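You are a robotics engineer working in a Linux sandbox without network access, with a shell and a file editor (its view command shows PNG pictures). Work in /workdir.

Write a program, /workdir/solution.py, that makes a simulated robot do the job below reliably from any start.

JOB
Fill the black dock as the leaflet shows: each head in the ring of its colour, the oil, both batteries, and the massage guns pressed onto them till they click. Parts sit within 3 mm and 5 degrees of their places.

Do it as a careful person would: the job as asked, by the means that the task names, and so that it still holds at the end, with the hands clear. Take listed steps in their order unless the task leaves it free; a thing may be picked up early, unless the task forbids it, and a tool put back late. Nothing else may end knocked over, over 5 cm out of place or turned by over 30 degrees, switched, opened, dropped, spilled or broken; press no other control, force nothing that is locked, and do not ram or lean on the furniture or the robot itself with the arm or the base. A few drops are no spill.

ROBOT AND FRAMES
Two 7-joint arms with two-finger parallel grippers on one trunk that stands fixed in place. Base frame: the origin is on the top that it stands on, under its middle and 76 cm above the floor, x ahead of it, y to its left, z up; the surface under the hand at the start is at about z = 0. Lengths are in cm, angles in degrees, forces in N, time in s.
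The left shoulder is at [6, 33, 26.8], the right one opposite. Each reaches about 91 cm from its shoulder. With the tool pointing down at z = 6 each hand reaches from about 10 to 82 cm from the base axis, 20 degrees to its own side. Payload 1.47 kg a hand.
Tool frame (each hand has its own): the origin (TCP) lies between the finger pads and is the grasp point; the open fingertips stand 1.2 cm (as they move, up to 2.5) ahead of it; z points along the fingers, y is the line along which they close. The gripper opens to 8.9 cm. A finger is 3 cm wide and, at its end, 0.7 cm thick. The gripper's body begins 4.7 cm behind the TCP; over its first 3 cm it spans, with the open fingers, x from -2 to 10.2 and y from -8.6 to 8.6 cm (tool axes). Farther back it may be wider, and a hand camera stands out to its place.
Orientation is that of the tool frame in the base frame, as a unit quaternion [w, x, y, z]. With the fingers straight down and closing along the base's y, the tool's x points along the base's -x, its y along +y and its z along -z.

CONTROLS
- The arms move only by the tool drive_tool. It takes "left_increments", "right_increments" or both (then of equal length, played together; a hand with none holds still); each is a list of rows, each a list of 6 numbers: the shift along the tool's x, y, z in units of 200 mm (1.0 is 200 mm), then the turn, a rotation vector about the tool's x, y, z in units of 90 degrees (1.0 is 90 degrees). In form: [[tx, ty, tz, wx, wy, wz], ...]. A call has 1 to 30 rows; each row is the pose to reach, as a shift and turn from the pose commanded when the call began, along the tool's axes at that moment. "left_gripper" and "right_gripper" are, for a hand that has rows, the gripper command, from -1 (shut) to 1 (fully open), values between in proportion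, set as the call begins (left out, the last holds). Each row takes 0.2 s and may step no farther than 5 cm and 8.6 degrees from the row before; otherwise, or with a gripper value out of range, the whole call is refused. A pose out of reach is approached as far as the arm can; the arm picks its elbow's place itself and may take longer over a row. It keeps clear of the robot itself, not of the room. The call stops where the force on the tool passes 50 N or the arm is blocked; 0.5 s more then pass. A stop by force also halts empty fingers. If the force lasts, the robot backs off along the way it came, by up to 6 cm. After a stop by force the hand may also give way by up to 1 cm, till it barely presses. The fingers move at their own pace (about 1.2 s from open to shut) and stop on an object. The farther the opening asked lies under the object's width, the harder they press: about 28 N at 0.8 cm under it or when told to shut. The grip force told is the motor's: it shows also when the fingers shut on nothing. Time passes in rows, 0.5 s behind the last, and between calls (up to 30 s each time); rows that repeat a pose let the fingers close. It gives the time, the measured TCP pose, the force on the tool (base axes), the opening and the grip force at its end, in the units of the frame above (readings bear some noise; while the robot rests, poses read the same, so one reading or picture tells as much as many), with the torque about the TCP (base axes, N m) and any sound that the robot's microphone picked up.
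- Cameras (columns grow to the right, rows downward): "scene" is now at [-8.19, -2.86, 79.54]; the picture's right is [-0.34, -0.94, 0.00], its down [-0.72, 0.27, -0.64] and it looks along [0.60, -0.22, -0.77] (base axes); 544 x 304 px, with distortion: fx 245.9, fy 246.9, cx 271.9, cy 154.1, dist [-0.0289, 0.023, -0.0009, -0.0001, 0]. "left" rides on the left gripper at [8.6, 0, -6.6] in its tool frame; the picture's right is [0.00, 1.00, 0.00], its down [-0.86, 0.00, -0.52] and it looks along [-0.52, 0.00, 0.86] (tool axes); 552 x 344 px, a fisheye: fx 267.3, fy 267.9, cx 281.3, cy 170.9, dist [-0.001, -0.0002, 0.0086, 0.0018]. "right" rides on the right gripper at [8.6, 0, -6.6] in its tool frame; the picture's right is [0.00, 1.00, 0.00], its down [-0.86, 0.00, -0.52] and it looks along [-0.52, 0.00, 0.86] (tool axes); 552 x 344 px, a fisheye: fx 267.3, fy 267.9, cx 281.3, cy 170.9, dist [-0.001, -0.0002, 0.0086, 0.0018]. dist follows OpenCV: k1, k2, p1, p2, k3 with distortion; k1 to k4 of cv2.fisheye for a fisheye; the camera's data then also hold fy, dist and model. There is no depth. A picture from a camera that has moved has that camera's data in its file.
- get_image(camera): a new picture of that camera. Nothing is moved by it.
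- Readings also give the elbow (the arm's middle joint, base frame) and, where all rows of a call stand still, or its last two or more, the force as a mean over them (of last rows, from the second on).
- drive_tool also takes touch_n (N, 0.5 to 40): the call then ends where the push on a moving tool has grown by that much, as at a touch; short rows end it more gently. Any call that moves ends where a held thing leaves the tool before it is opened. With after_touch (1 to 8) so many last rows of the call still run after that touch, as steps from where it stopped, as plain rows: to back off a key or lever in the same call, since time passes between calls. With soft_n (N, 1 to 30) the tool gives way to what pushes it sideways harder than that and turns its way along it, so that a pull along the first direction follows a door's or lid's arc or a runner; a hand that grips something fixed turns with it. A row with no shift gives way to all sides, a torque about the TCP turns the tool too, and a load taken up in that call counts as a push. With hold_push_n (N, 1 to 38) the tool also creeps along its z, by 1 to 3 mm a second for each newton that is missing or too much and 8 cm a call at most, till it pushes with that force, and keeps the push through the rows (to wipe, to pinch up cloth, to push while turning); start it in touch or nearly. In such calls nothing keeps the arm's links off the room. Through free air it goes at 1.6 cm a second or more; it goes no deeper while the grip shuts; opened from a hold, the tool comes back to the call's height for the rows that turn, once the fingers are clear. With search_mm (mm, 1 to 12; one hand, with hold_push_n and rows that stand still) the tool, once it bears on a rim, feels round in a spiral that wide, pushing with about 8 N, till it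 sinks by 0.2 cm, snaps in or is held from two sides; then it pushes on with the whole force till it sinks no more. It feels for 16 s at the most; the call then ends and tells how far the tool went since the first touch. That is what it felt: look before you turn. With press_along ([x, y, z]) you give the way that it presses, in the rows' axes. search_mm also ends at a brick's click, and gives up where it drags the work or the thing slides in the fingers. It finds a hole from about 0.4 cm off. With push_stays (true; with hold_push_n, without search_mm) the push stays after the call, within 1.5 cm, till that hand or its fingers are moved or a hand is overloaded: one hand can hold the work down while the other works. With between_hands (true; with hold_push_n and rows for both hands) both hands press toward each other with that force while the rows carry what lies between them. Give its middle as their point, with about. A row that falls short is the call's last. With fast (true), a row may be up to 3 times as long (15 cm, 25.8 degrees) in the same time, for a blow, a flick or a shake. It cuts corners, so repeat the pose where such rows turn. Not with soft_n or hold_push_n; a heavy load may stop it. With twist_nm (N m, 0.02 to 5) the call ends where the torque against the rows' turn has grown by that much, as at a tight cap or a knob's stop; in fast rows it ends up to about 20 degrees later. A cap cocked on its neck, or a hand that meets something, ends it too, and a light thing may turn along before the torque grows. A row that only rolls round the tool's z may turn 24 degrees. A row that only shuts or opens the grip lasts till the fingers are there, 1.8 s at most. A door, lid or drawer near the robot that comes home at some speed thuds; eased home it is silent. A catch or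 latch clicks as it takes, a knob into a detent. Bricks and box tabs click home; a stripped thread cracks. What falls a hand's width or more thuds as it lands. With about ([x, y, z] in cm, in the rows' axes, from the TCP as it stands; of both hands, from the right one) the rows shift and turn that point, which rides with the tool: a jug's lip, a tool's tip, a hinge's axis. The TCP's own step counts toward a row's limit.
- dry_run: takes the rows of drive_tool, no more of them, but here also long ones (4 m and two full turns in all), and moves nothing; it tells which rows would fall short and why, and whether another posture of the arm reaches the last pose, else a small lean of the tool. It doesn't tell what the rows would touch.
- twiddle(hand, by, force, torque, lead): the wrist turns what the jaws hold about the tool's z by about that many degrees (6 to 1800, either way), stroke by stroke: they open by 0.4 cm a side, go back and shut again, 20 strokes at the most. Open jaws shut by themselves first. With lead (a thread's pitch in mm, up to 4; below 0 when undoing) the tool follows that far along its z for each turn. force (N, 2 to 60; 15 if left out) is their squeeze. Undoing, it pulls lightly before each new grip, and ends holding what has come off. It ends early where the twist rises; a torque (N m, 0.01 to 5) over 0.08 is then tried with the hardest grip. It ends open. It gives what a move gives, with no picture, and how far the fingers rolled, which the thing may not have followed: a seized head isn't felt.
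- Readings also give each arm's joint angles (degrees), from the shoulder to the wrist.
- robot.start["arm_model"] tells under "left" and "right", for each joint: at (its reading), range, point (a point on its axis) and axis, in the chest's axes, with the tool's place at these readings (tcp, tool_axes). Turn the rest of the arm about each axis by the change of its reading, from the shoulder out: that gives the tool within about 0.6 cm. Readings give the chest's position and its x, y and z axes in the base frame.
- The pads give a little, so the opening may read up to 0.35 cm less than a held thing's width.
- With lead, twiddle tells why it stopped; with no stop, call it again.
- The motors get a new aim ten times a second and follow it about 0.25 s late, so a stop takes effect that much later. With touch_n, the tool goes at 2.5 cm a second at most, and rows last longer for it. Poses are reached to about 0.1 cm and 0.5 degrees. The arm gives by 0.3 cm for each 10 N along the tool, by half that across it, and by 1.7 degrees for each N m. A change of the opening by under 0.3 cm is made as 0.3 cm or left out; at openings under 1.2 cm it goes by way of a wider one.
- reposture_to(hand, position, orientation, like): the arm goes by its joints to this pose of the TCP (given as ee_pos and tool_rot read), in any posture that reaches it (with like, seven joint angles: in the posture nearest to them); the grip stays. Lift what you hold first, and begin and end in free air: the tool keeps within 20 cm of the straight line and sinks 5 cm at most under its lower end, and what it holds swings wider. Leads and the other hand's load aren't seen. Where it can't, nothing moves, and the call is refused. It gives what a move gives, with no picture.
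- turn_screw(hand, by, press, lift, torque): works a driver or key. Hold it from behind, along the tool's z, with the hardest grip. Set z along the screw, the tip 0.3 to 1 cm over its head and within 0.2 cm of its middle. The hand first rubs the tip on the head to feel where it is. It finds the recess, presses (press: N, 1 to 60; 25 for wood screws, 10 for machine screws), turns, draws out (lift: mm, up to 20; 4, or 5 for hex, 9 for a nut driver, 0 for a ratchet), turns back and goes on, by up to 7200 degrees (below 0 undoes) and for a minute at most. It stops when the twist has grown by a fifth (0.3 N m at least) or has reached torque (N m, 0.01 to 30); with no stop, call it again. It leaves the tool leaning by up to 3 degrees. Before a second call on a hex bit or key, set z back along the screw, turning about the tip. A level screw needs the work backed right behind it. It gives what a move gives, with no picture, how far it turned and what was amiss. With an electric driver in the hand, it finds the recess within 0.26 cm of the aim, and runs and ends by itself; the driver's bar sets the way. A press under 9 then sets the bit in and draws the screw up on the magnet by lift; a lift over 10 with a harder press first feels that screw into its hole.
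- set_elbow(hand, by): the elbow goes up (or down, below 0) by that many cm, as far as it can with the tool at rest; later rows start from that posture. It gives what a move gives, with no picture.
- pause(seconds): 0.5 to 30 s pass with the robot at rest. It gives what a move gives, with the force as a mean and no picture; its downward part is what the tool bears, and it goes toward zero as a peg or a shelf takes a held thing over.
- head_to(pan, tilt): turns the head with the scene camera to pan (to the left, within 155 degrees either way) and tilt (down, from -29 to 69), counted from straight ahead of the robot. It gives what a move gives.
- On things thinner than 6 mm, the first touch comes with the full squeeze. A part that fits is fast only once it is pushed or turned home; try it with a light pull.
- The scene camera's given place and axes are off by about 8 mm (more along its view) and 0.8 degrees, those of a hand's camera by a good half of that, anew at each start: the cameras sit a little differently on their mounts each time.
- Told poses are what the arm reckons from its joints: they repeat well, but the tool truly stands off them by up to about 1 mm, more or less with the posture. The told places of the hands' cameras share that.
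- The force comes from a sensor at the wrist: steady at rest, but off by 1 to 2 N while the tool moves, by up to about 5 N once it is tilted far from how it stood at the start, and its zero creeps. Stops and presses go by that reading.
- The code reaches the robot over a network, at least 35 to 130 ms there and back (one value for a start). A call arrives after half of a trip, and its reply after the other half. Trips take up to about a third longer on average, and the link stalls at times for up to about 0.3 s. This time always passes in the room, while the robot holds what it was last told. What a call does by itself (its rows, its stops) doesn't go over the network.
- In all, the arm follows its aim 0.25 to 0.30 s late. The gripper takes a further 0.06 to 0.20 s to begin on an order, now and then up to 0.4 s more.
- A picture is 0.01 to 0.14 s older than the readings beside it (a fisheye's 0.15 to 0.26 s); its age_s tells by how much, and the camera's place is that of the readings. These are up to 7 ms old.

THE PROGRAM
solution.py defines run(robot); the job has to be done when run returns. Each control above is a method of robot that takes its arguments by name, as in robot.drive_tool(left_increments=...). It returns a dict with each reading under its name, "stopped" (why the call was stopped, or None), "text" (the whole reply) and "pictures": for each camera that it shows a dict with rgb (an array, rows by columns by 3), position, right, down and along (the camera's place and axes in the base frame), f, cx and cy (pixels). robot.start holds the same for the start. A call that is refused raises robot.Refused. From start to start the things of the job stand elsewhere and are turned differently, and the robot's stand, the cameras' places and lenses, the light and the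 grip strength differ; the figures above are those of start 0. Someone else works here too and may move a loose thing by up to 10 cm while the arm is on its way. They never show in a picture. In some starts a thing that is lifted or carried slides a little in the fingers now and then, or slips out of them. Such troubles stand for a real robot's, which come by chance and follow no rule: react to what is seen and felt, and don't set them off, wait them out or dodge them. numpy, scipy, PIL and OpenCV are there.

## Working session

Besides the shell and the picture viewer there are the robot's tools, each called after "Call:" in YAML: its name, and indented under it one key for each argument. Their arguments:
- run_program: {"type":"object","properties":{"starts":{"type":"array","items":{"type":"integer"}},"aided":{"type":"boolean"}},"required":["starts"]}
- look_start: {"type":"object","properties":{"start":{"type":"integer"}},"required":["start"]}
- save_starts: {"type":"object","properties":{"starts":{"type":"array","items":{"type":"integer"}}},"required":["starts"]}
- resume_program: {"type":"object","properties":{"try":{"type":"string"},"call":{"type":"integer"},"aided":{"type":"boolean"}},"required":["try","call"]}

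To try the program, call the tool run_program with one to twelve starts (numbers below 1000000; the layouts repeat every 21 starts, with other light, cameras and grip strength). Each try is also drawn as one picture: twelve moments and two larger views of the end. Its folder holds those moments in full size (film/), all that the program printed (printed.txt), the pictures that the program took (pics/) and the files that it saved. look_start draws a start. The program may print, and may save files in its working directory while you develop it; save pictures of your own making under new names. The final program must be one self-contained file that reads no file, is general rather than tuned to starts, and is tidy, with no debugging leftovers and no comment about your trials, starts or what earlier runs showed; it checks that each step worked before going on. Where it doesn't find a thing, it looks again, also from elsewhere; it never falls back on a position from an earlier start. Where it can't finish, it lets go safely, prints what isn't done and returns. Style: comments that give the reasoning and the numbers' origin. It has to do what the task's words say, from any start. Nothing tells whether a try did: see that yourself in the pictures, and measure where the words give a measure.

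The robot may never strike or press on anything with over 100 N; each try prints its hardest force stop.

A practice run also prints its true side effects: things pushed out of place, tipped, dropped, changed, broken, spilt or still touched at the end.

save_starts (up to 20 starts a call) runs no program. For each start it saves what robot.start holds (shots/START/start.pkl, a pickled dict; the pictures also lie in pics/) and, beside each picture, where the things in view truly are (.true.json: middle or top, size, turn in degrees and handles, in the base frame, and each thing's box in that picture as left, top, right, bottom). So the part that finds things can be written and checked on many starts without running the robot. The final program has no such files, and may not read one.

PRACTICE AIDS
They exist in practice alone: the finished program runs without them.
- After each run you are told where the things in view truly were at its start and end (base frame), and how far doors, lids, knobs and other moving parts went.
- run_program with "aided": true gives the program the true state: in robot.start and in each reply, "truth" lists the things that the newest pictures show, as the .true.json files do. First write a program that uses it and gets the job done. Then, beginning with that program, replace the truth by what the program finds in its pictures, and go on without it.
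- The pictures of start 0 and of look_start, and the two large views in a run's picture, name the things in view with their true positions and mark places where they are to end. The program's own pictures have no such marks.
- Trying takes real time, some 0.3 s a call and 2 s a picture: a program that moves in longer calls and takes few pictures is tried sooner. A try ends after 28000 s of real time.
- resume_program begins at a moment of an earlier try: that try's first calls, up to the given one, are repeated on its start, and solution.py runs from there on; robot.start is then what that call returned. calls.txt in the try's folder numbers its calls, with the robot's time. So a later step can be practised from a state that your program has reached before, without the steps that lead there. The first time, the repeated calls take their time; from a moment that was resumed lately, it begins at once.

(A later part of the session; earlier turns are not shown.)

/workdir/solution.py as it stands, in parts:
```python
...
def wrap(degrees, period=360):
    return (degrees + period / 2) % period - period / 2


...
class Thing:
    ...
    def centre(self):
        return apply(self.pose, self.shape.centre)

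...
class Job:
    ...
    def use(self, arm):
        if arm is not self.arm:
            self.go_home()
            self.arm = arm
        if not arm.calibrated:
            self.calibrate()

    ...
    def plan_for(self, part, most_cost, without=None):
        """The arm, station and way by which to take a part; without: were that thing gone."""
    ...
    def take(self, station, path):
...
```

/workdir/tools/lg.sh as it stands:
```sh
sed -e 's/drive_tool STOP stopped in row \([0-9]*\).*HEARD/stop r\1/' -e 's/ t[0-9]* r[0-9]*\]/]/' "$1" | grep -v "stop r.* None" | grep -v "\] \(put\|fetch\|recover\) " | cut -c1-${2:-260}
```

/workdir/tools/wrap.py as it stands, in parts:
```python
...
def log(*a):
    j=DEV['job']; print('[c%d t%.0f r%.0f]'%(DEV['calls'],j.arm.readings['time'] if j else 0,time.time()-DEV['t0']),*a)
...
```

Call:
run_program:
  starts: [72,73,74,75,78,79,80,84]
  aided: true

```text
start 72: the program ran to its end; ended at 853 s after 368 calls; force stops 0; side effects: none; picture: runs/026_start72/film.png
truly, at the start (base frame, cm): massage gun dock middle [60.3, -19.5, 1.4], turned -5.0 degrees; ball massage head middle [66.7, -0.3, 3.9], turned 90.0 degrees; flat massage head middle [66.7, 15.7, 3.0], turned 90.0 degrees; bullet massage head middle [66.7, -41.7, 3.8], turned 90.0 degrees; fork massage head middle [64.0, 6.4, 3.6], turned -129.0 degrees; wedge massage head middle [66.7, -57.7, 3.6], turned 90.0 degrees; cushion massage head middle [66.7, -49.7, 3.5], turned 90.0 degrees; massage oil bottle middle [58.0, -39.1, 5.4], turned 90.0 degrees; gun battery middle [58.0, -60.1, 4.1], turned 90.0 degrees; gun battery middle [58.0, 18.1, 4.1], turned 90.0 degrees; massage gun middle [58.0, -49.6, 6.0], turned 180.0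 degrees; massage gun middle [58.0, 7.6, 6.0], turned 0.0 degrees; massage gun dock leaflet middle [28.3, -9.0, 13.3], turned 81.0 degrees; right massage gun parts tray middle [62.0, 7.7, 1.0], turned 90.0 degrees; left massage gun parts tray middle [62.0, -49.7, 1.0], turned 90.0 degrees; tee shirt middle [16.4, -51.0, 2.2], its own corners (two of the hem, then the upper outer ends) [[-9.1, -39.6, 0.3], [-9.0, -55.9, 0.9], [25.4, -60.5, 3.5], [26.5, -40.3, 4.6]], the middle of its top edge [38.5, -51.4, 0.8], 34% lying open
truly, at the end (base frame, cm): massage gun dock middle [60.3, -19.5, 1.4], turned -5.0 degrees; ball massage head middle [52.2, -25.9, 4.3], turned 67.0 degrees; flat massage head middle [59.6, -26.7, 3.4], turned 118.0 degrees; bullet massage head middle [67.1, -27.3, 4.2], turned 131.0 degrees; fork massage head middle [52.7, -20.2, 4.0], turned -5.0 degrees; wedge massage head middle [60.2, -20.9, 4.0], turned 175.0 degrees; cushion massage head middle [67.7, -21.5, 3.9], turned 111.0 degrees; massage oil bottle middle [60.8, -13.5, 5.8], turned 156.0 degrees; gun battery middle [68.4, -14.1, 4.5], turned 175.0 degrees; gun battery middle [53.4, -12.9, 4.5], turned -5.0 degrees; massage gun middle [53.4, -13.4, 11.9], turned -5.0 degrees; massage gun middle [68.3, -14.6, 11.9], turned -5.0 degrees; table box left latch middle [36.3, 37.7, 11.9], turned to 148.0 degrees (shut 0.0, open 150.0); storage box middle [36.0, 55.0, 8.0], turned 91.0 degrees; green t-shirt middle [58.7, 53.0, 3.0], its own corners (two of the hem, then the upper outer ends) [[66.4, 50.9, 0.2], [59.8, 55.9, 0.5], [59.9, 61.6, 0.1], [64.2, 44.1, 0.1]], the middle of its top edge [48.8, 55.5, 0.9], 18% lying open; left massage gun parts tray middle [62.0, -49.7, 1.0], turned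 90.0 degrees
truly, parts that move: table box left latch turns from 0 (shut) to 150 (open) degrees: 148 at the start, 148 to 148 on the way, 148 at the end
The dock is filled and both guns have clicked.
[c368 t852 r1026] end

start 73: the program ran to its end; ended at 1025 s after 427 calls; force stops 0; side effects: none; picture: runs/026_start73/film.png
truly, at the start (base frame, cm): massage gun dock middle [54.2, -18.4, 1.4], turned -3.0 degrees; ball massage head middle [67.6, 1.5, 3.9], turned 97.0 degrees; flat massage head middle [65.7, 17.4, 3.0], turned 97.0 degrees; bullet massage head middle [67.5, -45.8, 3.8], turned 84.0 degrees; fork massage head middle [66.6, 9.5, 3.6], turned 97.0 degrees; wedge massage head middle [65.7, -61.7, 3.6], turned 84.0 degrees; cushion massage head middle [66.6, -53.7, 3.5], turned 84.0 degrees; massage oil bottle middle [59.1, -42.2, 5.4], turned 84.0 degrees; gun battery middle [56.8, -63.1, 4.1], turned 84.0 degrees; gun battery middle [56.8, 18.7, 4.1], turned 97.0 degrees; massage gun middle [58.0, -52.7, 6.0], turned 174.0 degrees; massage gun middle [58.0, 8.3, 6.0], turned 7.0 degrees; massage gun dock leaflet middle [24.9, -15.5, 13.3], turned 98.0 degrees; left massage gun parts tray middle [61.9, -53.2, 1.0], turned 84.0 degrees; tee shirt middle [16.4, -51.0, 2.2], its own corners (two of the hem, then the upper outer ends) [[-9.1, -39.6, 0.3], [-9.0, -55.9, 0.9], [25.4, -60.5, 3.5], [26.5, -40.3, 4.6]], the middle of its top edge [38.5, -51.4, 0.8], 34% lying open; right massage gun parts tray middle [62.0, 8.9, 1.0], turned 97.0 degrees
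truly, at the end (base frame, cm): massage gun dock middle [54.2, -18.4, 1.4], turned -3.0 degrees; ball massage head middle [46.3, -25.1, 4.3], turned 111.0 degrees; flat massage head middle [53.8, -25.6, 3.4], turned 47.0 degrees; bullet massage head middle [61.3, -25.9, 4.2], turned 134.0 degrees; fork massage head middle [46.6, -19.3, 4.0], turned 178.0 degrees; wedge massage head middle [54.2, -19.7, 4.0], turned 177.0 degrees; cushion massage head middle [61.7, -20.2, 3.9], turned 123.0 degrees; massage oil bottle middle [54.5, -12.3, 5.8], turned 159.0 degrees; gun battery middle [62.0, -12.8, 4.5], turned 177.0 degrees; gun battery middle [47.0, -12.0, 4.5], turned -3.0 degrees; massage gun middle [47.0, -12.5, 11.9], turned -3.0 degrees; massage gun middle [62.0, -13.3, 11.9], turned -3.0 degrees; table box left latch middle [36.3, 37.7, 11.9], turned to 148.0 degrees (shut 0.0, open 150.0); storage box middle [36.0, 55.0, 8.0], turned 91.0 degrees; green t-shirt middle [58.7, 53.0, 3.0], its own corners (two of the hem, then the upper outer ends) [[66.4, 50.9, 0.2], [59.8, 55.9, 0.5], [59.9, 61.6, 0.1], [64.2, 44.1, 0.1]], the middle of its top edge [48.8, 55.5, 0.9], 18% lying open; left massage gun parts tray middle [61.9, -53.2, 1.0], turned 83.0 degrees
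truly, parts that move: table box left latch turns from 0 (shut) to 150 (open) degrees: 148 at the start, 148 to 148 on the way, 148 at the end
The dock is filled and both guns have clicked.
[c427 t1025 r1141] end

start 74: the program ran to its end; ended at 887 s after 363 calls; force stops 0; side effects: none; picture: runs/026_start74/film.png
truly, at the start (base frame, cm): massage gun dock middle [56.8, -20.0, 1.4], turned 178.0 degrees; ball massage head middle [66.0, -1.4, 3.9], turned 92.0 degrees; flat massage head middle [65.5, 14.5, 3.0], turned 92.0 degrees; bullet massage head middle [67.0, -44.1, 3.8], turned 88.0 degrees; fork massage head middle [65.8, 6.6, 3.6], turned 92.0 degrees; wedge massage head middle [66.4, -60.1, 3.6], turned 88.0 degrees; cushion massage head middle [66.2, -49.3, 3.5], turned 13.0 degrees; massage oil bottle middle [58.4, -41.2, 5.4], turned 88.0 degrees; gun battery middle [57.7, -62.1, 4.1], turned 88.0 degrees; gun battery middle [56.7, 16.6, 4.1], turned 92.0 degrees; massage gun middle [58.0, -51.7, 6.0], turned 178.0 degrees; massage gun middle [57.1, 6.1, 6.0], turned 2.0 degrees; right massage gun parts tray middle [61.1, 6.4, 1.0], turned 92.0 degrees; massage gun dock leaflet middle [23.3, -13.8, 13.3], turned 88.0 degrees; left massage gun parts tray middle [62.0, -51.9, 1.0], turned 88.0 degrees; tee shirt middle [16.4, -51.0, 2.2], its own corners (two of the hem, then the upper outer ends) [[-9.1, -39.6, 0.3], [-9.0, -55.9, 0.9], [25.4, -60.5, 3.5], [26.5, -40.3, 4.6]], the middle of its top edge [38.5, -51.4, 0.8], 34% lying open
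truly, at the end (base frame, cm): massage gun dock middle [56.8, -20.0, 1.4], turned 178.0 degrees; ball massage head middle [64.6, -13.0, 4.3], turned 83.0 degrees; flat massage head middle [57.1, -12.7, 3.4], turned 55.0 degrees; bullet massage head middle [49.6, -12.5, 4.2], turned 143.0 degrees; fork massage head middle [64.3, -18.8, 4.0], turned 178.0 degrees; wedge massage head middle [56.9, -18.6, 4.0], turned 178.0 degrees; cushion massage head middle [49.4, -18.3, 3.9], turned -21.0 degrees; massage oil bottle middle [56.7, -25.9, 5.8], turned 155.0 degrees; gun battery middle [64.2, -26.2, 4.5], turned 178.0 degrees; gun battery middle [49.2, -25.8, 4.5], turned -2.0 degrees; massage gun middle [64.2, -25.7, 11.9], turned 178.0 degrees; massage gun middle [49.2, -25.3, 11.9], turned 178.0 degrees; table box left latch middle [36.3, 37.7, 11.9], turned to 148.0 degrees (shut 0.0, open 150.0); storage box middle [36.0, 55.0, 8.0], turned 91.0 degrees; green t-shirt middle [58.7, 53.0, 3.0], its own corners (two of the hem, then the upper outer ends) [[66.4, 50.9, 0.2], [59.8, 55.9, 0.5], [59.9, 61.6, 0.1], [64.2, 44.1, 0.1]], the middle of its top edge [48.8, 55.5, 0.9], 18% lying open; left massage gun parts tray middle [62.0, -51.9, 1.0], turned 88.0 degrees
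truly, parts that move: table box left latch turns from 0 (shut) to 150 (open) degrees: 148 at the start, 148 to 148 on the way, 148 at the end
The dock is filled and both guns have clicked.
[c363 t887 r1057] end

start 75: the program ran to its end; ended at 774 s after 349 calls; force stops 0; side effects: none; picture: runs/026_start75/film.png
truly, at the start (base frame, cm): massage gun dock middle [60.8, -25.6, 1.4], turned 83.0 degrees; ball massage head middle [65.5, -4.7, 3.9], turned 88.0 degrees; flat massage head middle [66.0, 11.3, 3.0], turned 88.0 degrees; bullet massage head middle [66.8, -46.9, 3.8], turned 95.0 degrees; fork massage head middle [65.8, 3.3, 3.6], turned 88.0 degrees; wedge massage head middle [68.2, -62.9, 3.6], turned 95.0 degrees; cushion massage head middle [65.2, -51.8, 3.5], turned 107.0 degrees; massage oil bottle middle [57.9, -45.0, 5.4], turned 95.0 degrees; gun battery middle [59.7, -66.0, 4.1], turned 95.0 degrees; gun battery middle [57.4, 14.0, 4.1], turned 88.0 degrees; massage gun middle [58.8, -55.5, 6.0], turned -175.0 degrees; massage gun middle [57.1, 3.5, 6.0], turned -2.0 degrees; left massage gun parts tray middle [62.8, -55.3, 1.0], turned 95.0 degrees; massage gun dock leaflet middle [27.2, -12.4, 13.3], turned 86.0 degrees; right massage gun parts tray middle [61.1, 3.4, 1.0], turned 88.0 degrees; table box left latch middle [36.3, 32.7, 11.9], turned to 148.0 degrees (shut 0.0, open 150.0)
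truly, at the end (base frame, cm): massage gun dock middle [60.8, -25.6, 1.4], turned 83.0 degrees; ball massage head middle [67.0, -33.9, 4.3], turned 62.0 degrees; flat massage head middle [67.9, -26.4, 3.4], turned 54.0 degrees; bullet massage head middle [68.9, -19.1, 4.2], turned 110.0 degrees; fork massage head middle [61.3, -33.1, 4.0], turned 83.0 degrees; wedge massage head middle [62.2, -25.7, 4.0], turned 83.0 degrees; cushion massage head middle [63.1, -18.4, 3.9], turned 76.0 degrees; massage oil bottle middle [54.8, -24.9, 5.8], turned 138.0 degrees; gun battery middle [55.7, -17.5, 4.5], turned -97.0 degrees; gun battery middle [53.9, -32.3, 4.5], turned 83.0 degrees; massage gun middle [54.4, -32.3, 11.9], turned 83.0 degrees; massage gun middle [56.2, -17.6, 11.9], turned 83.0 degrees; table box left latch middle [36.3, 32.7, 11.9], turned to 148.0 degrees (shut 0.0, open 150.0); storage box middle [36.0, 50.0, 8.0], turned 91.0 degrees; green t-shirt middle [58.7, 48.0, 3.0], its own corners (two of the hem, then the upper outer ends) [[66.4, 45.9, 0.2], [59.8, 50.9, 0.5], [59.9, 56.6, 0.1], [64.2, 39.1, 0.1]], the middle of its top edge [48.8, 50.5, 0.9], 18% lying open; table box right latch middle [35.7, 67.3, 11.9], turned to 148.0 degrees (shut 0.0, open 150.0)
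truly, parts that move: table box left latch turns from 0 (shut) to 150 (open) degrees: 148 at the start, 148 to 148 on the way, 148 at the end; table box right latch turns from 0 (shut) to 150 (open) degrees: 148 at the start, 148 to 148 on the way, 148 at the end
The dock is filled and both guns have clicked.
[c349 t774 r942] end

start 78: the program ran to its end; ended at 810 s after 351 calls; force stops 0; side effects: none; picture: runs/026_start78/film.png
truly, at the start (base frame, cm): massage gun dock middle [54.8, -20.5, 1.4], turned 93.0 degrees; ball massage head middle [65.5, 0.7, 3.9], turned 86.0 degrees; flat massage head middle [66.5, 16.7, 3.0], turned 86.0 degrees; bullet massage head middle [65.7, -42.2, 3.8], turned 93.0 degrees; fork massage head middle [63.6, 10.5, 3.6], turned 141.0 degrees; wedge massage head middle [66.6, -58.2, 3.6], turned 93.0 degrees; cushion massage head middle [65.1, -47.5, 3.5], turned 176.0 degrees; massage oil bottle middle [56.9, -40.0, 5.4], turned 93.0 degrees; gun battery middle [58.0, -61.0, 4.1], turned 93.0 degrees; gun battery middle [58.0, 19.6, 4.1], turned 86.0 degrees; massage gun middle [57.4, -50.5, 6.0], turned -177.0 degrees; massage gun middle [57.3, 9.2, 6.0], turned -4.0 degrees; right massage gun parts tray middle [61.3, 9.0, 1.0], turned 86.0 degrees; massage gun dock leaflet middle [22.6, -7.8, 13.3], turned 108.0 degrees; left massage gun parts tray middle [61.4, -50.4, 1.0], turned 93.0 degrees; table box left latch middle [36.3, 37.7, 11.9], turned to 148.0 degrees (shut 0.0, open 150.0)
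truly, at the end (base frame, cm): massage gun dock middle [54.7, -20.5, 1.4], turned 92.0 degrees; ball massage head middle [62.1, -27.7, 4.3], turned 59.0 degrees; flat massage head middle [61.9, -20.2, 3.4], turned 39.0 degrees; bullet massage head middle [61.5, -12.7, 4.2], turned 121.0 degrees; fork massage head middle [56.4, -27.9, 4.0], turned 90.0 degrees; wedge massage head middle [56.0, -20.5, 4.0], turned 93.0 degrees; cushion massage head middle [55.8, -12.9, 3.9], turned 150.0 degrees; massage oil bottle middle [48.7, -20.7, 5.8], turned 149.0 degrees; gun battery middle [48.3, -13.2, 4.5], turned -88.0 degrees; gun battery middle [48.9, -28.2, 4.5], turned 92.0 degrees; massage gun middle [49.4, -28.2, 11.9], turned 92.0 degrees; massage gun middle [48.8, -13.2, 11.9], turned 92.0 degrees; table box left latch middle [36.3, 37.7, 11.9], turned to 148.0 degrees (shut 0.0, open 150.0); storage box middle [36.0, 55.0, 8.0], turned 91.0 degrees; green t-shirt middle [58.7, 53.0, 3.0], its own corners (two of the hem, then the upper outer ends) [[66.4, 50.9, 0.2], [59.8, 55.9, 0.5], [59.9, 61.6, 0.1], [64.2, 44.1, 0.1]], the middle of its top edge [48.8, 55.5, 0.9], 18% lying open; left massage gun parts tray middle [61.4, -50.4, 1.0], turned 93.0 degrees
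truly, parts that move: table box left latch turns from 0 (shut) to 150 (open) degrees: 148 at the start, 148 to 148 on the way, 148 at the end
The dock is filled and both guns have clicked.
[c351 t810 r1020] end

start 79: the program ran to its end; ended at 902 s after 398 calls; force stops 0; side effects: none; picture: runs/026_start79/film.png
truly, at the start (base frame, cm): massage gun dock middle [62.1, -20.2, 1.4], turned 95.0 degrees; ball massage head middle [65.3, 1.8, 3.9], turned 87.0 degrees; flat massage head middle [66.0, 17.8, 3.0], turned 87.0 degrees; bullet massage head middle [65.5, -44.4, 3.8], turned 93.0 degrees; fork massage head middle [65.6, 9.9, 3.6], turned 87.0 degrees; wedge massage head middle [66.4, -60.3, 3.6], turned 93.0 degrees; cushion massage head middle [64.8, -49.6, 3.5], turned -81.0 degrees; massage oil bottle middle [56.7, -42.3, 5.4], turned 93.0 degrees; gun battery middle [57.9, -63.2, 4.1], turned 93.0 degrees; gun battery middle [57.4, 20.6, 4.1], turned 87.0 degrees; massage gun middle [57.3, -52.7, 6.0], turned -177.0 degrees; massage gun middle [57.0, 6.4, 3.0], turned -20.0 degrees; right massage gun parts tray middle [60.9, 10.0, 1.0], turned 87.0 degrees; left massage gun parts tray middle [61.3, -52.6, 1.0], turned 93.0 degrees; massage gun dock leaflet middle [26.1, -7.3, 13.3], turned 88.0 degrees; tee shirt middle [16.4, -51.0, 2.2], its own corners (two of the hem, then the upper outer ends) [[-9.1, -39.6, 0.3], [-9.0, -55.9, 0.9], [25.4, -60.5, 3.5], [26.5, -40.3, 4.6]], the middle of its top edge [38.5, -51.4, 0.8], 34% lying open
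truly, at the end (base frame, cm): massage gun dock middle [62.1, -20.2, 1.4], turned 95.0 degrees; ball massage head middle [69.9, -27.0, 4.3], turned 96.0 degrees; flat massage head middle [69.3, -19.5, 3.4], turned 42.0 degrees; bullet massage head middle [68.6, -12.1, 4.2], turned 125.0 degrees; fork massage head middle [64.2, -27.5, 4.0], turned 96.0 degrees; wedge massage head middle [63.5, -20.1, 4.0], turned 95.0 degrees; cushion massage head middle [62.9, -12.6, 3.9], turned -103.0 degrees; massage oil bottle middle [56.2, -20.7, 5.8], turned 154.0 degrees; gun battery middle [55.5, -13.2, 4.5], turned -85.0 degrees; gun battery middle [56.8, -28.2, 4.5], turned 95.0 degrees; massage gun middle [57.3, -28.1, 11.9], turned 95.0 degrees; massage gun middle [56.0, -13.2, 11.9], turned 95.0 degrees; table box left latch middle [36.3, 37.7, 11.9], turned to 148.0 degrees (shut 0.0, open 150.0); storage box middle [36.0, 55.0, 8.0], turned 91.0 degrees; green t-shirt middle [58.7, 53.0, 3.0], its own corners (two of the hem, then the upper outer ends) [[66.4, 50.9, 0.2], [59.8, 55.9, 0.5], [59.9, 61.6, 0.1], [64.2, 44.1, 0.1]], the middle of its top edge [48.8, 55.5, 0.9], 18% lying open; left massage gun parts tray middle [61.2, -52.6, 1.0], turned 93.0 degrees
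truly, parts that move: table box left latch turns from 0 (shut) to 150 (open) degrees: 148 at the start, 148 to 148 on the way, 148 at the end
The dock is filled and both guns have clicked.
[c398 t902 r1058] end

start 80: the program ran to its end; ended at 812 s after 349 calls; force stops 0; side effects: none; picture: runs/026_start80/film.png
truly, at the start (base frame, cm): massage gun dock middle [59.2, -26.0, 1.4], turned 95.0 degrees; ball massage head middle [66.8, -4.3, 3.9], turned 91.0 degrees; flat massage head middle [66.5, 11.7, 3.0], turned 91.0 degrees; bullet massage head middle [66.3, -49.7, 3.8], turned 88.0 degrees; fork massage head middle [66.7, 3.7, 3.6], turned 91.0 degrees; wedge massage head middle [65.6, -65.7, 3.6], turned 88.0 degrees; cushion massage head middle [66.0, -57.7, 3.5], turned 88.0 degrees; massage oil bottle middle [57.7, -46.7, 5.4], turned 88.0 degrees; gun battery middle [56.8, -67.7, 4.1], turned 88.0 degrees; gun battery middle [57.7, 13.9, 4.1], turned 91.0 degrees; massage gun middle [57.3, -57.2, 6.0], turned 178.0 degrees; massage gun middle [58.0, 3.4, 6.0], turned 1.0 degrees; massage gun dock leaflet middle [27.6, -16.5, 13.3], turned 96.0 degrees; right massage gun parts tray middle [62.0, 3.6, 1.0], turned 91.0 degrees; table box left latch middle [36.3, 32.7, 11.9], turned to 148.0 degrees (shut 0.0, open 150.0); tee shirt middle [16.4, -56.0, 2.2], its own corners (two of the hem, then the upper outer ends) [[-9.1, -44.6, 0.3], [-9.0, -60.9, 0.9], [25.4, -65.5, 3.5], [26.5, -45.3, 4.6]], the middle of its top edge [38.5, -56.4, 0.8], 34% lying open
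truly, at the end (base frame, cm): massage gun dock middle [59.2, -26.0, 1.4], turned 95.0 degrees; ball massage head middle [67.1, -32.9, 4.3], turned 79.0 degrees; flat massage head middle [66.4, -25.5, 3.4], turned 59.0 degrees; bullet massage head middle [65.8, -17.9, 4.2], turned 119.0 degrees; fork massage head middle [61.3, -33.3, 4.0], turned 94.0 degrees; wedge massage head middle [60.7, -25.9, 4.0], turned 95.0 degrees; cushion massage head middle [59.9, -18.5, 3.9], turned 133.0 degrees; massage oil bottle middle [53.3, -26.5, 5.8], turned 143.0 degrees; gun battery middle [52.6, -19.0, 4.5], turned -85.0 degrees; gun battery middle [53.9, -34.1, 4.5], turned -85.0 degrees; massage gun middle [54.4, -34.0, 11.9], turned 95.0 degrees; massage gun middle [53.1, -18.9, 11.9], turned 95.0 degrees; table box left latch middle [36.3, 32.7, 11.9], turned to 148.0 degrees (shut 0.0, open 150.0); storage box middle [36.0, 50.0, 8.0], turned 91.0 degrees; green t-shirt middle [58.7, 48.0, 3.0], its own corners (two of the hem, then the upper outer ends) [[66.4, 45.9, 0.2], [59.8, 50.9, 0.5], [59.9, 56.6, 0.1], [64.2, 39.1, 0.1]], the middle of its top edge [48.8, 50.5, 0.9], 18% lying open; left massage gun parts tray middle [61.3, -57.5, 1.0], turned 88.0 degrees
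truly, parts that move: table box left latch turns from 0 (shut) to 150 (open) degrees: 148 at the start, 148 to 148 on the way, 148 at the end
The dock is filled and both guns have clicked.
[c349 t812 r983] end

start 84: the program ran to its end; ended at 864 s after 363 calls; force stops 0; side effects: none; picture: runs/026_start84/film.png
truly, at the start (base frame, cm): massage gun dock middle [51.3, -27.1, 1.4], turned 10.0 degrees; ball massage head middle [62.0, -4.9, 3.9], turned 94.0 degrees; flat massage head middle [60.8, 11.1, 3.0], turned 94.0 degrees; bullet massage head middle [63.5, -47.4, 3.8], turned 87.0 degrees; fork massage head middle [58.8, 2.9, 3.6], turned 142.0 degrees; wedge massage head middle [62.8, -63.4, 3.6], turned 87.0 degrees; cushion massage head middle [61.7, -52.3, 3.5], turned 107.0 degrees; massage oil bottle middle [54.9, -44.4, 5.4], turned 87.0 degrees; gun battery middle [54.0, -65.4, 4.1], turned 87.0 degrees; gun battery middle [52.0, 12.9, 4.1], turned 94.0 degrees; massage gun middle [54.4, -54.9, 6.0], turned 177.0 degrees; massage gun middle [52.7, 2.4, 6.0], turned 4.0 degrees; right massage gun parts tray middle [56.7, 2.8, 1.0], turned 94.0 degrees; massage gun dock leaflet middle [24.0, -11.8, 13.3], turned 96.0 degrees; table box left latch middle [31.3, 32.7, 11.9], turned to 148.0 degrees (shut 0.0, open 150.0); left massage gun parts tray middle [58.4, -55.2, 1.0], turned 87.0 degrees
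truly, at the end (base frame, cm): massage gun dock middle [51.6, -27.1, 1.4], turned 9.0 degrees; ball massage head middle [45.3, -35.3, 4.3], turned 37.0 degrees; flat massage head middle [52.7, -34.2, 3.4], turned 62.0 degrees; bullet massage head middle [60.2, -33.0, 4.2], turned 68.0 degrees; fork massage head middle [44.5, -29.6, 4.0], turned 10.0 degrees; wedge massage head middle [51.8, -28.4, 4.0], turned 8.0 degrees; cushion massage head middle [59.3, -27.3, 3.9], turned 80.0 degrees; massage oil bottle middle [50.7, -21.1, 5.8], turned 141.0 degrees; gun battery middle [58.1, -20.1, 4.5], turned -171.0 degrees; gun battery middle [43.3, -22.3, 4.5], turned 9.0 degrees; massage gun middle [43.4, -22.8, 11.9], turned 9.0 degrees; massage gun middle [58.2, -20.6, 11.9], turned 9.0 degrees; table box left latch middle [31.3, 32.7, 11.9], turned to 148.0 degrees (shut 0.0, open 150.0); storage box middle [31.0, 50.0, 8.0], turned 91.0 degrees; green t-shirt middle [53.7, 48.0, 3.0], its own corners (two of the hem, then the upper outer ends) [[61.4, 45.9, 0.2], [54.8, 50.9, 0.5], [54.9, 56.6, 0.1], [59.2, 39.1, 0.1]], the middle of its top edge [43.8, 50.5, 0.9], 18% lying open; left massage gun parts tray middle [58.4, -55.2, 1.0], turned 87.0 degrees
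truly, parts that move: table box left latch turns from 0 (shut) to 150 (open) degrees: 148 at the start, 148 to 148 on the way, 148 at the end
The dock is filled and both guns have clicked.
[c363 t864 r1066] end
```

```bash
cd /workdir; for s in 72 73 74 75 78 79 80 84; do echo "== $s"; grep -E "SPOIL|LOST|Looking|SEARCH|SPOT|go_home|STOP [^Ns]" runs/026_start$s/log.txt | sed -e 's/ t[0-9]* r[0-9]*\]/]/' | cut -c1-170; done
```

```text
== 72
[c41] SPOIL cushion by [-3.9  5.5  0. ] turn 17
[c44]  check [12] oil 0.67/1 d0.01 a0.2  | battery 0.84/1 d0.56 a0.4  | bullet 0.90/1 d0.06 a0.1  | wedge 0.80/1 d0.11 a0.7  | LOST cushion 0.04/1 d0.25 a0.0 err[-4.03  5
[c54]  check [13, 14, 15] oil 0.77/3 d0.06 a0.3 err[ 0.06 -0.02 -0.03] y0 t0/0 | battery 0.61/3 d0.43 a0.8 err[-0.12 -0.11 -0.49] y-1 t0/0 | gun 0.85/2 d0.02 a0.0 err[ 0.
[c81] SPOIL dock by [-3.3 -5.  -0. ] turn 10
[c84]  check [22] LOST dock 0.05/1 d0.13 a1.5 err[-3.26 -5.16  0.02] y11 t0/0 | oil 0.77/1 d0.06 a0.5 
[c103] go_home r 
[c119] lower r gun [ 45.3 -35.9   8.2] y-180 l15 c1.55 SPOT q[-12.   5.   9. 128.  -2.  62.  -2.]
[c164] SPOIL flat by [-2.5 -0.4  0. ] turn 3
[c167]  check [40] battery 0.77/1 d0.07 a1.2  | ball 0.92/1 d0.03 a0.1  | LOST flat 0.03/1 d0.16 a0.1 err[-2.53 -0.61 -0.02] y-0 t0/0 | tray 0.84/1 d0.27 a0.1 
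[c196] SPOIL ball by [-3.9  1.8  0. ] turn 8
[c199]  check [48] battery 0.78/1 d0.16 a0.8  | LOST ball 0.00/1 d0.20 a0.3 err[-3.77  1.51 -0.06] y0 t0/0 | tray 0.90/1 d0.20 a0.8 
[c245] SPOIL battery by [-0.  -0.7  0. ] turn 4
[c365] go_home r 
== 73
[c61] go_home r 
[c84] go_home l 
[c90]  check [24] gun 0.90/1 d0.08 a0.0  | bullet 0.93/1 d0.14 a0.1  | wedge 0.73/1 d0.13 a1.4  | LOST cushion 0.32/1 d0.40 a0.3 err[-0.38 -0.07 -0.05] y0 t0/0 | tray 0.9
[c108] SPOIL dock by [2.9 0.9 0. ] turn 4
[c111]  check [30] LOST dock 0.05/1 d0.40 a2.9 err[2.62 0.83 0.02] y7 t0/0
[c129] SPOIL wedge by [2.1 0.8 0. ] turn 1
[c132]  check [36] bullet 0.91/1 d0.05 a0.1  | LOST wedge 0.02/1 d0.28 a0.3 err[ 2.26  0.98 -0.02] y1 t0/0 | tray 0.71/1 d0.13 a0.2  | battery 0.73/1 d0.02 a0.3 
[c132] go_home r 
[c143] go_home l 
[c190] SPOIL bullet by [-4.5 -2.4  0. ] turn 25
[c193]  check [50] oil 0.75/1 d0.18 a0.2  | gun 0.95/1 d0.14 a0.3  | LOST bullet 0.00/1 d0.42 a0.5 err[-4.91 -2.33  0.01] y0 t0/0 | tray 0.73/1 d0.18 a0.0  | battery 0.86
[c223] go_home r 
[c244] go_home l 
[c265] SPOIL oil by [-0.3  0.6  0. ] turn 5
[c327] SPOIL gun by [-0.6 -6.8  0. ] turn 27
[c330]  check [79] LOST gun 0.04/1 d0.21 a0.4 err[-0.64 -6.82 -0.05] y26 t0/0 | tray 0.52/1 d0.24 a0.0 
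[c423] go_home r 
== 74
[c51] SPOIL dock by [-5.1 -7.4  0. ] turn 2
[c54]  check [14] LOST dock 0.02/1 d0.30 a0.1 err[-5.18 -7.17  0.02] y2 t0/0
[c72] SPOIL wedge by [-2.4 -1.2  0. ] turn 15
[c75]  check [20] battery 0.79/1 d0.13 a1.3  | bullet 0.84/1 d0.10 a0.0  | LOST wedge 0.03/1 d0.40 a7.5 err[-2.16 -0.88 -0.02] y-7 t0/0 | tray 0.82/1 d0.07 a1.0 
[c139] SPOIL flat by [-2.1  2.7 -0. ] turn 24
[c139] go_home r 
[c157]  check [39] battery 0.82/1 d0.15 a0.7  | gun 0.91/1 d0.01 a1.2  | LOST flat 0.04/1 d0.27 a0.9 err[-1.83  2.86 -0.02] y0 t0/0 | tray 0.65/1 d0.14 a1.1 
[c157] go_home l 
[c170] go_home r 
[c192] SPOIL ball by [-7.7 -3.7  0. ] turn 12
[c192] go_home l 
[c199]  check [47] gun 1.00/1 d0.08 a0.3  | LOST ball 0.00/1 d0.07 a0.6 err[-7.62 -3.63 -0.06] y-0 t0/0 | tray 0.86/1 d0.15 a0.3  | dock 0.78/1 d0.14 a0.3 err[ 0.05 -0.03
[c226] SPOIL oil by [0.7 0.2 0. ] turn 2
[c360] go_home r 
== 75
[c81] SPOIL wedge by [0.6 0.3 0. ] turn 0
[c129] SPOIL dock by [-3.  0.  0.] turn 5
[c132]  check [33] LOST dock 0.12/1 d0.46 a4.8 err[-2.73  0.29  0.02] y-0 t0/0 | ball 0.99/1 d0.23 a0.5 
[c168] SPOIL ball by [-3.6  3.7  0. ] turn 5
[c171]  check [43] battery 0.80/1 d0.09 a0.4  | gun 0.93/1 d0.02 a0.6  | LOST ball 0.00/1 d0.40 a0.6 err[-3.64  3.25 -0.06] y0 t0/0 | tray 0.77/1 d0.28 a0.3  | cushion 0.
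[c216] SPOIL battery by [-3.3 -5.9 -0.4] turn 3
[c219]  check [55] gun 0.87/1 d0.24 a0.2  | LOST battery 0.02/1 d0.56 a1.4 err[-3.67 -5.31 -0.49] y-5 t0/0
[c267] SPOIL failed gun 2.1281898374003894
[c346] go_home r 
== 78
[c76] SPOIL fork by [ 4.9 -2.6 -0. ] turn 2
[c79]  check [20] battery 0.67/1 d0.09 a2.1  | ball 0.90/1 d0.01 a0.8  | flat 0.92/1 d0.02 a0.4  | LOST fork 0.00/1 d0.54 a2.4 err[ 4.84 -2.11  0.05] y4 t0/0 | tray 0.82/
[c88] go_home r 
[c104] lower r gun [41.9 11.6  8.8] y-120 l15 c1.60 SPOT q[ 22.  46.  45.  77. -31.  85.   9.]
[c138] SPOIL failed dock 9.0
[c147] SPOIL flat by [0.6 0.4 0. ] turn 4
[c169] SPOIL ball by [-9.2 -1.2  0. ] turn 2
[c172]  check [41] LOST ball 0.00/1 d0.47 a0.6 err[-8.91 -1.11 -0.06] y0 t0/0 | tray 0.82/1 d0.25 a0.0  | cushion 0.85/1 d0.17 a0.1  | bullet 0.98/1 d0.11 a0.0 
[c196]    SEARCH time: 497.3 left_ee_pos: [44.96, 39.98, 36.0] left_tool_rot: [0.001, 1.0, 0.001, 0.0] left_wrist_force: [0.9, 0.6, 0.6] left_mean force: [0.82, 0.42, 0.6
[c219] SPOIL battery by [ 1.2 -0.7  0. ] turn 4
[c222]  check [53] LOST battery 0.06/1 d0.68 a0.5 err[ 0.49 -1.17 -0.09] y-2 t0/0 | gun 0.90/1 d0.13 a0.1  | tray 0.65/1 d0.33 a0.1 
[c348] go_home r 
== 79
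[c42] SPOIL cushion by [-1.6  0.6  0. ] turn 12
[c45]  check [12] oil 0.81/1 d0.05 a0.5  | gun 0.96/1 d0.04 a0.1  | bullet 0.94/1 d0.03 a0.2  | wedge 0.84/1 d0.09 a0.2  | LOST cushion 0.10/1 d0.13 a0.8 err[-1.52  0.39 
[c65] SPOIL dock by [-3.   0.4  0. ] turn 5
[c68]  check [18] LOST dock 0.04/1 d0.49 a2.4 err[-2.95 -0.2   0.02] y-3 t0/0 | ball 0.99/1 d0.09 a0.3 
[c86] SPOIL wedge by [-5.  -7.6 -0.4] turn 27
[c89]  check [24] battery 0.70/1 d0.06 a0.6  | gun 0.85/1 d0.04 a1.2  | LOST wedge 0.00/1 d0.25 a3.8 err[-4.82 -7.66 -0.42] y-23 t0/0 | tray 0.67/1 d0.29 a0.9 
[c153] SPOIL flat by [ 0.7 -0.2  0. ] turn 0
[c230] go_home r 
[c258] lower l battery [46.1 -4.   4.1] y149 l2 c1.60 SPOT q[ 26.  25.  18. 110. -11.  46.  20.]
[c264] go_home l 
[c285] SPOIL failed gun 4.923524700201582
[c285] go_home r 
[c303] lower r gun [43.6 -3.   4.1] y150 l15 c1.45 SPOT q[ 24.  14.  19. 128. -32.  38.  97.]
[c309] go_home r 
[c395] go_home r 
== 80
[c63] SPOIL cushion by [ 0.5  2.1 -0. ] turn 4
[c66]  check [18] oil 0.80/1 d0.04 a0.5  | bullet 0.74/1 d0.26 a0.0  | wedge 0.90/1 d0.11 a0.3  | LOST cushion 0.06/1 d0.06 a0.1 err[ 0.62  2.11 -0.05] y0 t0/0 | tray 0.7
[c130] SPOIL bullet by [-3.2 -3.6  0. ] turn 6
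[c133]  check [34] LOST bullet 0.00/1 d0.13 a0.1 err[-3.17 -3.53  0.01] y-0 t0/0 | tray 0.75/1 d0.25 a0.0  | battery 0.88/1 d0.11 a0.5 
[c151] SPOIL dock by [-0.4  0.6 -0. ] turn 1
[c181] SPOIL ball by [-0.7 -0.2  0. ] turn 5
[c220] SPOIL battery by [ 0.6 -6.1 -0.4] turn 16
[c223]  check [56] gun 0.83/1 d0.03 a0.0  | tray 0.78/1 d0.86 a0.2  | LOST battery 0.01/1 d0.22 a2.2 err[ 0.8  -6.01 -0.49] y13 t0/0
[c346] go_home r 
== 84
[c48] SPOIL dock by [6.  0.1 0. ] turn 8
[c51]  check [14] LOST dock 0.05/1 d0.19 a3.3 err[ 6.03 -0.11  0.02] y10 t0/0
[c87] SPOIL fork by [-1.2 -2.3  0. ] turn 5
[c87] go_home r 
[c93]  check [24] battery 0.73/1 d0.10 a0.0  | gun 0.86/1 d0.09 a0.0 err[ 0.05  0.03 -0.05] y-0 t0/0 | flat 0.97/1 d0.13 a0.6  | LOST fork 0.00/1 d0.24 a2.9 err[-0.98 -2.
[c104] go_home r 
[c118] lower r gun [42.3 -7.7  8.9] y-150 l0 c1.60 SPOT q[ 21.   3.  14. 131.  -1.  46.   6.]
[c175]    SEARCH time: 455.3 left_ee_pos: [45.0, 39.97, 36.0] left_tool_rot: [0.0, 1.0, 0.001, 0.0] left_wrist_force: [-0.2, -0.2, 0.4] left_mean force: [-0.14, -0.12, 0.
[c179] SPOIL ball by [-0.2  0.7  0. ] turn 1
[c200] SPOIL oil by [ 7.6  5.1 -0.4] turn 6
[c203]  check [49] LOST oil 0.00/1 d0.15 a0.2 err[ 7.54  4.83 -0.42] y-0 t0/0 | gun 0.89/1 d0.11 a0.1  | tray 0.63/1 d0.17 a0.1  | dock 0.82/1 d0.07 a0.0 err[0.   0.07 0.
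[c231] SPOIL battery by [4.5 0.7 0. ] turn 26
[c234]  check [57] LOST battery 0.01/1 d0.25 a4.1 err[ 4.11  0.69 -0.09] y24 t0/0 | gun 0.88/1 d0.13 a0.2  | tray 0.76/1 d0.27 a0.4 
[c360] go_home r 
```

```bash
cd /workdir && cat tools/slides.py | head -30; cat tools/moves.py | head -30; python tools/moves.py 026
```

```text
exec(open('/workdir/tools/dev.py').read())
for d in sorted(glob.glob('/workdir/runs/%s*'%sys.argv[1])):
    prev=None; out=[]
    for f in sorted(glob.glob(d+'/p_*.pkl'))[:150]:
        D=pickle.load(open(f,'rb'))
        if not D.get('load') or not D['truth']: prev=None; continue
        c=apply(D['tool']@D['hold'],SHAPES[D['load']].centre)
        tr=[u for u in D['truth'] if kind_of(u['name'])==D['load']]
        if not tr: continue
        u=min(tr,key=lambda u:np.linalg.norm(np.array(u['centre'])-c))
        p=apply(inverse(D['tool']),np.array(u['centre']))
        ref=prev if prev is not None else apply(D['hold'],SHAPES[D['load']].centre)
        if np.linalg.norm(p-ref)>.28: out.append('%s %s %s %s'%(f[-7:-4],D['load'],'lift' if prev is None else 'carry',(D['tool'][:3,:3]@(p-ref)).round(1)))
        prev=p
    print(d[13:],*out,sep=' | ')
exec(open('/workdir/tools/dev.py').read())
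for d in sorted(sum([glob.glob('/workdir/runs/%s*'%a) for a in sys.argv[1:]],[])):
    last={}; out=[]; held=collections.defaultdict(int)
    for f in sorted(glob.glob(d+'/p_[0-9][0-9][0-9].pkl'))[:120]:
        D=pickle.load(open(f,'rb')); n=int(f[-7:-4])
        if 'things' not in D: break
        if D.get('load'): held[D['load']]=n
        for u in D['truth']:
            k=kind_of(u['name']) or u['name']; c=np.array(u['centre']); key=u['name']
            L=last.setdefault(key,[])
            m=[i for i,(p,_) in enumerate(L) if np.linalg.norm(p-c)<.6]
            if m: L[m[0]]=(c,n); continue
            if len(L)>=(2 if k in('gun','battery') else 1) and held[k]<=max(t for _,t in L)-2 and held[k]<n-1:
                p=min(L,key=lambda x:np.linalg.norm(x[0]-c)); out.append('%d %s %s (seen %d)'%(n,k,(c-p[0]).round(1),p[1]))
            L.append((c,n))
    print(d[14:],*out,sep=' | ')
026_start72
026_start73
026_start74
026_start75
026_start78
026_start79
026_start80
026_start84
```

```bash
cd /workdir && sh tools/lg.sh runs/026_start78/log.txt 330 | awk '/c18[0-9]|c19[0-9]|c20[0-5]/' ; grep SEARCH runs/026_start78/log.txt; echo; sh tools/lg.sh runs/026_start84/log.txt 330 | awk '/c16[0-9]|c17[0-9]|c18[0-5]/'; python tools/slides.py 026
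```

```text
[c181]  search [42, 43, 44] [56. -1.  3.] not:  hunches []
[c181]  check [42, 43, 44] tray 0.69/3 d0.02 a0.7 err[ 0.01 -0.18 -0.05] y-0 t0/0 | cushion 0.75/2 d0.16 a0.1 err[ 0.02 -0.02 -0.05] y-0 t0/0 | bullet 0.96/3 d0.04 a0.0 err[-0.01 -0.04  0.03] y0 t0/0 | ball 0.91/3 d0.01 a1.3 err[-0.09 -0.02 -0.06] y0 t0/0
[c181] take r ball [65.3  0.6  5.7] y-152 l15 c1.59 q[ 32.  27.   6.  80.   1.  72. -76.]
[c184]  check [45] tray 0.94/1 d0.05 a0.7  | ball 0.97/1 d0.00 a1.2 err[-0.09 -0.02 -0.06] y0 t0/0
[c186]  feel left 0.02 F [-0.3  0.4 -0.6] off [-0.03  0.01  0.01]
[c190]  hold 46 ball ['0.88', '0.88', '0.82', '0.89', '0.82'] d [-0.01 -0.    0.06] rot [-0. -0. -0.] w4.12 err[-0.08 -0.03 -0.07] y-0 t0/0
[c193]  hold 47 ball ['0.99', '0.99', '0.77', '0.99', '0.48'] d [ 0.01  0.03 -0.15] rot [ 0.  0. -0.] w4.12 err[-0.03  0.08  0.07] y-0 t0/3
[c193]  check [47] oil 0.73/1 d0.07 a0.8  | cushion 0.65/1 d0.06 a0.2  | bullet 0.97/1 d0.03 a0.2  | flat 0.90/1 d0.05 a0.2 
[c193] lower r ball [ 62.2 -27.7   6. ] y-177 l15 c0.51 q[ 25.  20. -19. 120.  12.  27.  -6.]
[c195]  feel left 2.45 F [-0.8  2.9 -1.2] off [-0.01  0.15  2.45]
[c196]    SEARCH time: 497.3 left_ee_pos: [44.96, 39.98, 36.0] left_tool_rot: [0.001, 1.0, 0.001, 0.0] left_wrist_force: [0.9, 0.6, 0.6] left_mean force: [0.82, 0.42, 0.62] left_wrist_torque: [-0.06, 0.13, 0.0] left_width: 8.88 left_finger_force: 0.1 left_joint angles: [-8.6, -15.6, -1.3, 111.4, -0.2, 84.2, -9.8] left_elbow: [3.
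[c200]  check [48] dock 0.84/1 d0.13 a0.6 err[-0.14 -0.05  0.02] y0 t0/0 | oil 0.77/1 d0.01 a0.5  | cushion 0.66/1 d0.09 a0.5  | fork 0.97/1 d0.21 a2.8  | bullet 1.00/1 d0.09 a0.6  | flat 0.77/1 d0.09 a0.6  | ball 1.00/1 d0.20 a1.7 err[ 0.   -0.06  0.03] y-0 t0/0
[c200] take r oil [ 56.8 -40.1   6.5] y140 l0 c1.23 q[ 25.  14. -20. 124.   8.  28.  -3.]
[c203]  check [49] oil 0.67/1 d0.09 a0.6 err[-0.04 -0.06 -0.02] y0 t0/0 | gun 0.90/1 d0.01 a0.1  | ball 1.00/1 d0.07 a0.3 
[c205]  feel left -0.04 F [-0.4  0.3 -0.4] off [-0.12 -0.01 -0.04]
[c196 t497 r667]    SEARCH time: 497.3 left_ee_pos: [44.96, 39.98, 36.0] left_tool_rot: [0.001, 1.0, 0.001, 0.0] left_wrist_force: [0.9, 0.6, 0.6] left_mean force: [0.82, 0.42, 0.62] left_wrist_torque: [-0.06, 0.13, 0.0] left_width: 8.88 left_finger_force: 0.1 left_joint angles: [-8.6, -15.6, -1.3, 111.4, -0.2, 84.2, -9.8] left_elbow: [3.21, 32.69, 56.39] right_ee_pos: [62.25, -27.58, 6.0] right_tool_rot: [-0.008, 0.99, 0.038, 0.133] right_wri

[c160]  check [39] oil 0.78/1 d0.02 a0.7  | dock 0.84/1 d0.02 a0.0 err[0.02 0.01 0.02] y-1 t0/0 | wedge 0.89/1 d0.05 a0.5  | bullet 1.00/1 d0.08 a0.2 err[-0.04 -0.04  0.04] y0 t0/0
[c160] take r flat [60.7 10.8  6. ] y-139 l15 c1.60 q[ 11.  20. -12. 109.   5.  52.  32.]
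[c163]  check [40] ball 0.96/1 d0.10 a0.0  | flat 1.00/1 d0.09 a0.7 err[ 0.   -0.07 -0.01] y-0 t0/0 | tray 0.84/1 d0.10 a0.0 
[c165]  feel left 0.07 F [ 0.9  0.  -0.2] off [ 0.04 -0.    0.08]
[c169]  hold 41 flat ['0.93', '0.93', '0.86', '0.92', '0.86'] d [-0.    0.05  0.06] rot [-0.  0. -0.] w3.75 err[-0.03 -0.11 -0.09] y-0 t0/0
[c172]  hold 42 flat ['0.87', '0.87', '0.75', '0.86', '0.73'] d [ 0.02 -0.    0.02] rot [ 0.  0. -0.] w3.75 err[-0.03 -0.07 -0.12] y0 t0/0
[c172]  check [42] oil 0.85/1 d0.08 a1.4  | dock 0.95/1 d0.07 a0.1 err[ 0.07 -0.04  0.02] y-1 t0/0 | cushion 0.95/1 d0.14 a0.5  | wedge 0.81/1 d0.09 a0.4  | bullet 0.95/1 d0.17 a0.2 
[c172] lower r flat [ 52.2 -34.2   6.4] y-171 l15 c0.84 q[  4.   2.  -6. 143.   8.  20. -17.]
[c174]  feel left 2.50 F [ 0.7 -0.5 -0.4] off [0.   0.01 2.5 ]
[c175]    SEARCH time: 455.3 left_ee_pos: [45.0, 39.97, 36.0] left_tool_rot: [0.0, 1.0, 0.001, 0.0] left_wrist_force: [-0.2, -0.2, 0.4] left_mean force: [-0.14, -0.12, 0.51] left_wrist_torque: [0.03, -0.03, -0.01] left_width: 8.88 left_finger_force: 0.0 left_joint angles: [-7.8, -15.6, -2.0, 111.4, -0.5, 84.2, -9.6] left_elbow: 
[c179]  check [43] oil 0.80/1 d0.02 a0.1  | dock 0.93/1 d0.25 a0.8 err[0.01 0.01 0.02] y-0 t0/0 | cushion 0.90/1 d0.28 a0.8  | wedge 0.88/1 d0.24 a1.0  | bullet 0.96/1 d0.25 a0.7  | flat 0.95/1 d0.21 a1.1 err[-0.01 -0.07  0.12] y0 t0/0
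[c179] SPOIL ball by [-0.2  0.7  0. ] turn 1
[c179] take r ball [61.7 -4.2  5.7] y-158 l0 c1.59 q[  2.  -4.  -5. 146.   6.  24. -18.]
[c182]  check [44] ball 1.00/1 d0.72 a0.9 err[-0.06 -0.01 -0.06] y-0 t0/0 | tray 0.71/1 d0.22 a1.0 
[c182] take r ball [61.9 -4.9  5.7] y-157 l0 c1.60 q[21. 36.  9. 83. -6. 61.  9.]
[c185]  check [45] ball 1.00/1 d0.02 a0.7 err[-0.07 -0.02 -0.06] y0 t0/0 | tray 0.74/1 d0.03 a0.0 
/026_start72
/026_start73
/026_start74
/026_start75
/026_start78 | 063 battery carry [ 0.1 -0.  -0.4]
/026_start79
/026_start80
/026_start84 | 071 gun carry [-0.  -0.2 -0.3]
```

```bash
cd /workdir && cat tools/dev.py | head -60; cat > tools/laid.py <<'E'


# dev only: gently lay some parts on the bare table first, to practise standing them up again
def plan_lays(job):
    if not hasattr(job,'lays'):
        rng=np.random.default_rng(int(abs(job.world.dock.centre[0])*1000))
        job.lays=set(rng.permutation(['cushion','wedge','fork','bullet','flat','ball','oil','battery','oil','battery'])[:3]); log('LAYS',job.lays)
_ways3=Job.ways
def ways3(self,part):
    plan_lays(self)
    if part.kind in self.lays and part.kind==self.wanted: return ['lay']
    return _ways3(self,part)
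Job.ways=ways3
_lower3=Job.lower
def lower3(self,station,docking):
    self.lays.discard(station.part.kind)
    return _lower3(self,station,docking)
Job.lower=lower3
_fetch3=Job.fetch
def fetch3(self,kind):
    plan_lays(self)
    if kind in self.lays:
        part=[p for p in self.world.loose_parts if p.kind==kind]; part.sort(key=lambda part: abs(part.centre[1]+33)-10*part.tilt)
        if not self.plan_for(part[0],np.inf): log('CANNOT LAY',kind); self.lays.discard(kind)
        else:
            arm,station,path=self.plan_for(part[0],np.inf); self.misses=0
            return self.take(station,path) if arm is self.arm else self.use(arm)
    return _fetch3(self,kind)
Job.fetch=fetch3
E
cat > tools/build.sh <<'E'
cd /workdir
case "$1" in
final) cat src/[a-z]_*.py > solution.py;;
"") cat src/[a-z]_*.py tools/wrap.py > solution.py;;
*) cat src/[a-z]_*.py tools/wrap.py tools/$1.py > solution.py;;
esac
python -m py_compile solution.py && python -m pyflakes solution.py 2>/dev/null | head; wc -l solution.py
E
sh tools/build.sh laid
```

```text
import pickle,sys,glob,time,os
for f in sorted(glob.glob('/workdir/src/[a-z]_*.py')): exec(compile(open(f).read(),f,'exec'))
np.set_printoptions(precision=2,suppress=True,linewidth=200)
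NAME={'massage gun dock':'dock','massage oil bottle':'oil','gun battery':'battery','massage gun':'gun','massage gun dock leaflet':'leaflet'}
def kind_of(n): return NAME.get(n) or ('tray' if n.endswith('parts tray') else n.split()[0] if n.endswith('massage head') else None)
class FakeArm:
    def __init__(s,side): s.side=side; s.mount=np.eye(4); s.load=None; s.tints=np.zeros((len(TINTS)-1,)*2)
def load(f,arms):
    d=pickle.load(open(f,'rb')); a=arms[d['side']]; a.tool=d['tool']; a.opening=d['opening']
    a.load=Thing(d['load'],d['tool']@d['hold']) if d.get('load') else None; a.hold=d.get('hold')
    v=View(d['pic'],a); v.d=d; v.name=os.path.basename(f); return v
def true_things(views):
    T={}
    for v in views:
        for t in v.d['truth']:
            k=kind_of(t['name'])
            if k:
                c=SHAPES[k].centre*[1,1,0]+[0,0,t['size'][2]/2]
                th=Thing(k,pose(t['centre'])@turn(Z,t['yaw'])@pose(-c)); th.t=t; T[k,tuple(t['centre'])]=th
    return list(T.values())
def overlay(v,things,s=2,scene=None):
    im=cv2.resize(np.clip(v.rgb[:,:,::-1]*170,0,255).astype(np.uint8),None,fx=s,fy=s,interpolation=cv2.INTER_CUBIC)
    for t in things:
        P=v.outline(t,scene or things)[0]
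        for u in (v.project(P)+.5)*s-.5: cv2.circle(im,tuple(np.round(u).astype(int)),0 if s<3 else 1,(255,0,255),-1)
    return im
PAL=np.array([(255,0,255),(90,140,170),(0,0,0),(70,70,70),(160,160,160),(255,255,255),(0,0,255),(0,128,255),(0,255,255),(0,200,0),(180,180,0),(255,60,0),(200,0,140)],np.uint8)
def tile(ims,cols,out='/workdir/v/a.png'):
    h=max(i.shape[0] for i in ims); w=max(i.shape[1] for i in ims); rows=(len(ims)+cols-1)//cols
    M=np.zeros((rows*h,cols*w,3),np.uint8)
    for k,i in enumerate(ims): M[k//cols*h:k//cols*h+i.shape[0],k%cols*w:k%cols*w+i.shape[1]]=i
    cv2.imwrite(out,M)
def showm(a): return '%s %s'%(a.mount[:3,3],np.degrees(spin(a.mount)))
def crop(v,t,scene,s=5,n=330):
    im=overlay(v,[t],s,scene); c=((v.project(t.centre)+.5)*s).astype(int); im=cv2.copyMakeBorder(im,n,n,n,n,0)
    c=np.clip(c,0,np.array(v.labels.shape[::-1])*s)
    return im[c[1]+n//2:c[1]+n//2+n,c[0]+n//2:c[0]+n//2+n]
TALLY={}
def loadn(run,n):
    """A saved view with its own fake arm, and the things believed at that time."""
    d=(glob.glob('/workdir/runs/%s'%run)+glob.glob('/workdir/runs/%s*'%run))[0]; f=d+'/p_%03d.pkl'%n; side=pickle.load(open(f,'rb'))['side']
    a=FakeArm(side); a.tints=TALLY.setdefault((run,side),a.tints); v=load(f,{side:a}); a.mount=v.d['mount']; v.things=[Thing(k,p) for k,p,_ in v.d['things']]; v.n=n
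    return v
def label(im,s): cv2.putText(im,str(s),(6,22),0,.7,(0,255,255),2); return im
2100 solution.py
```

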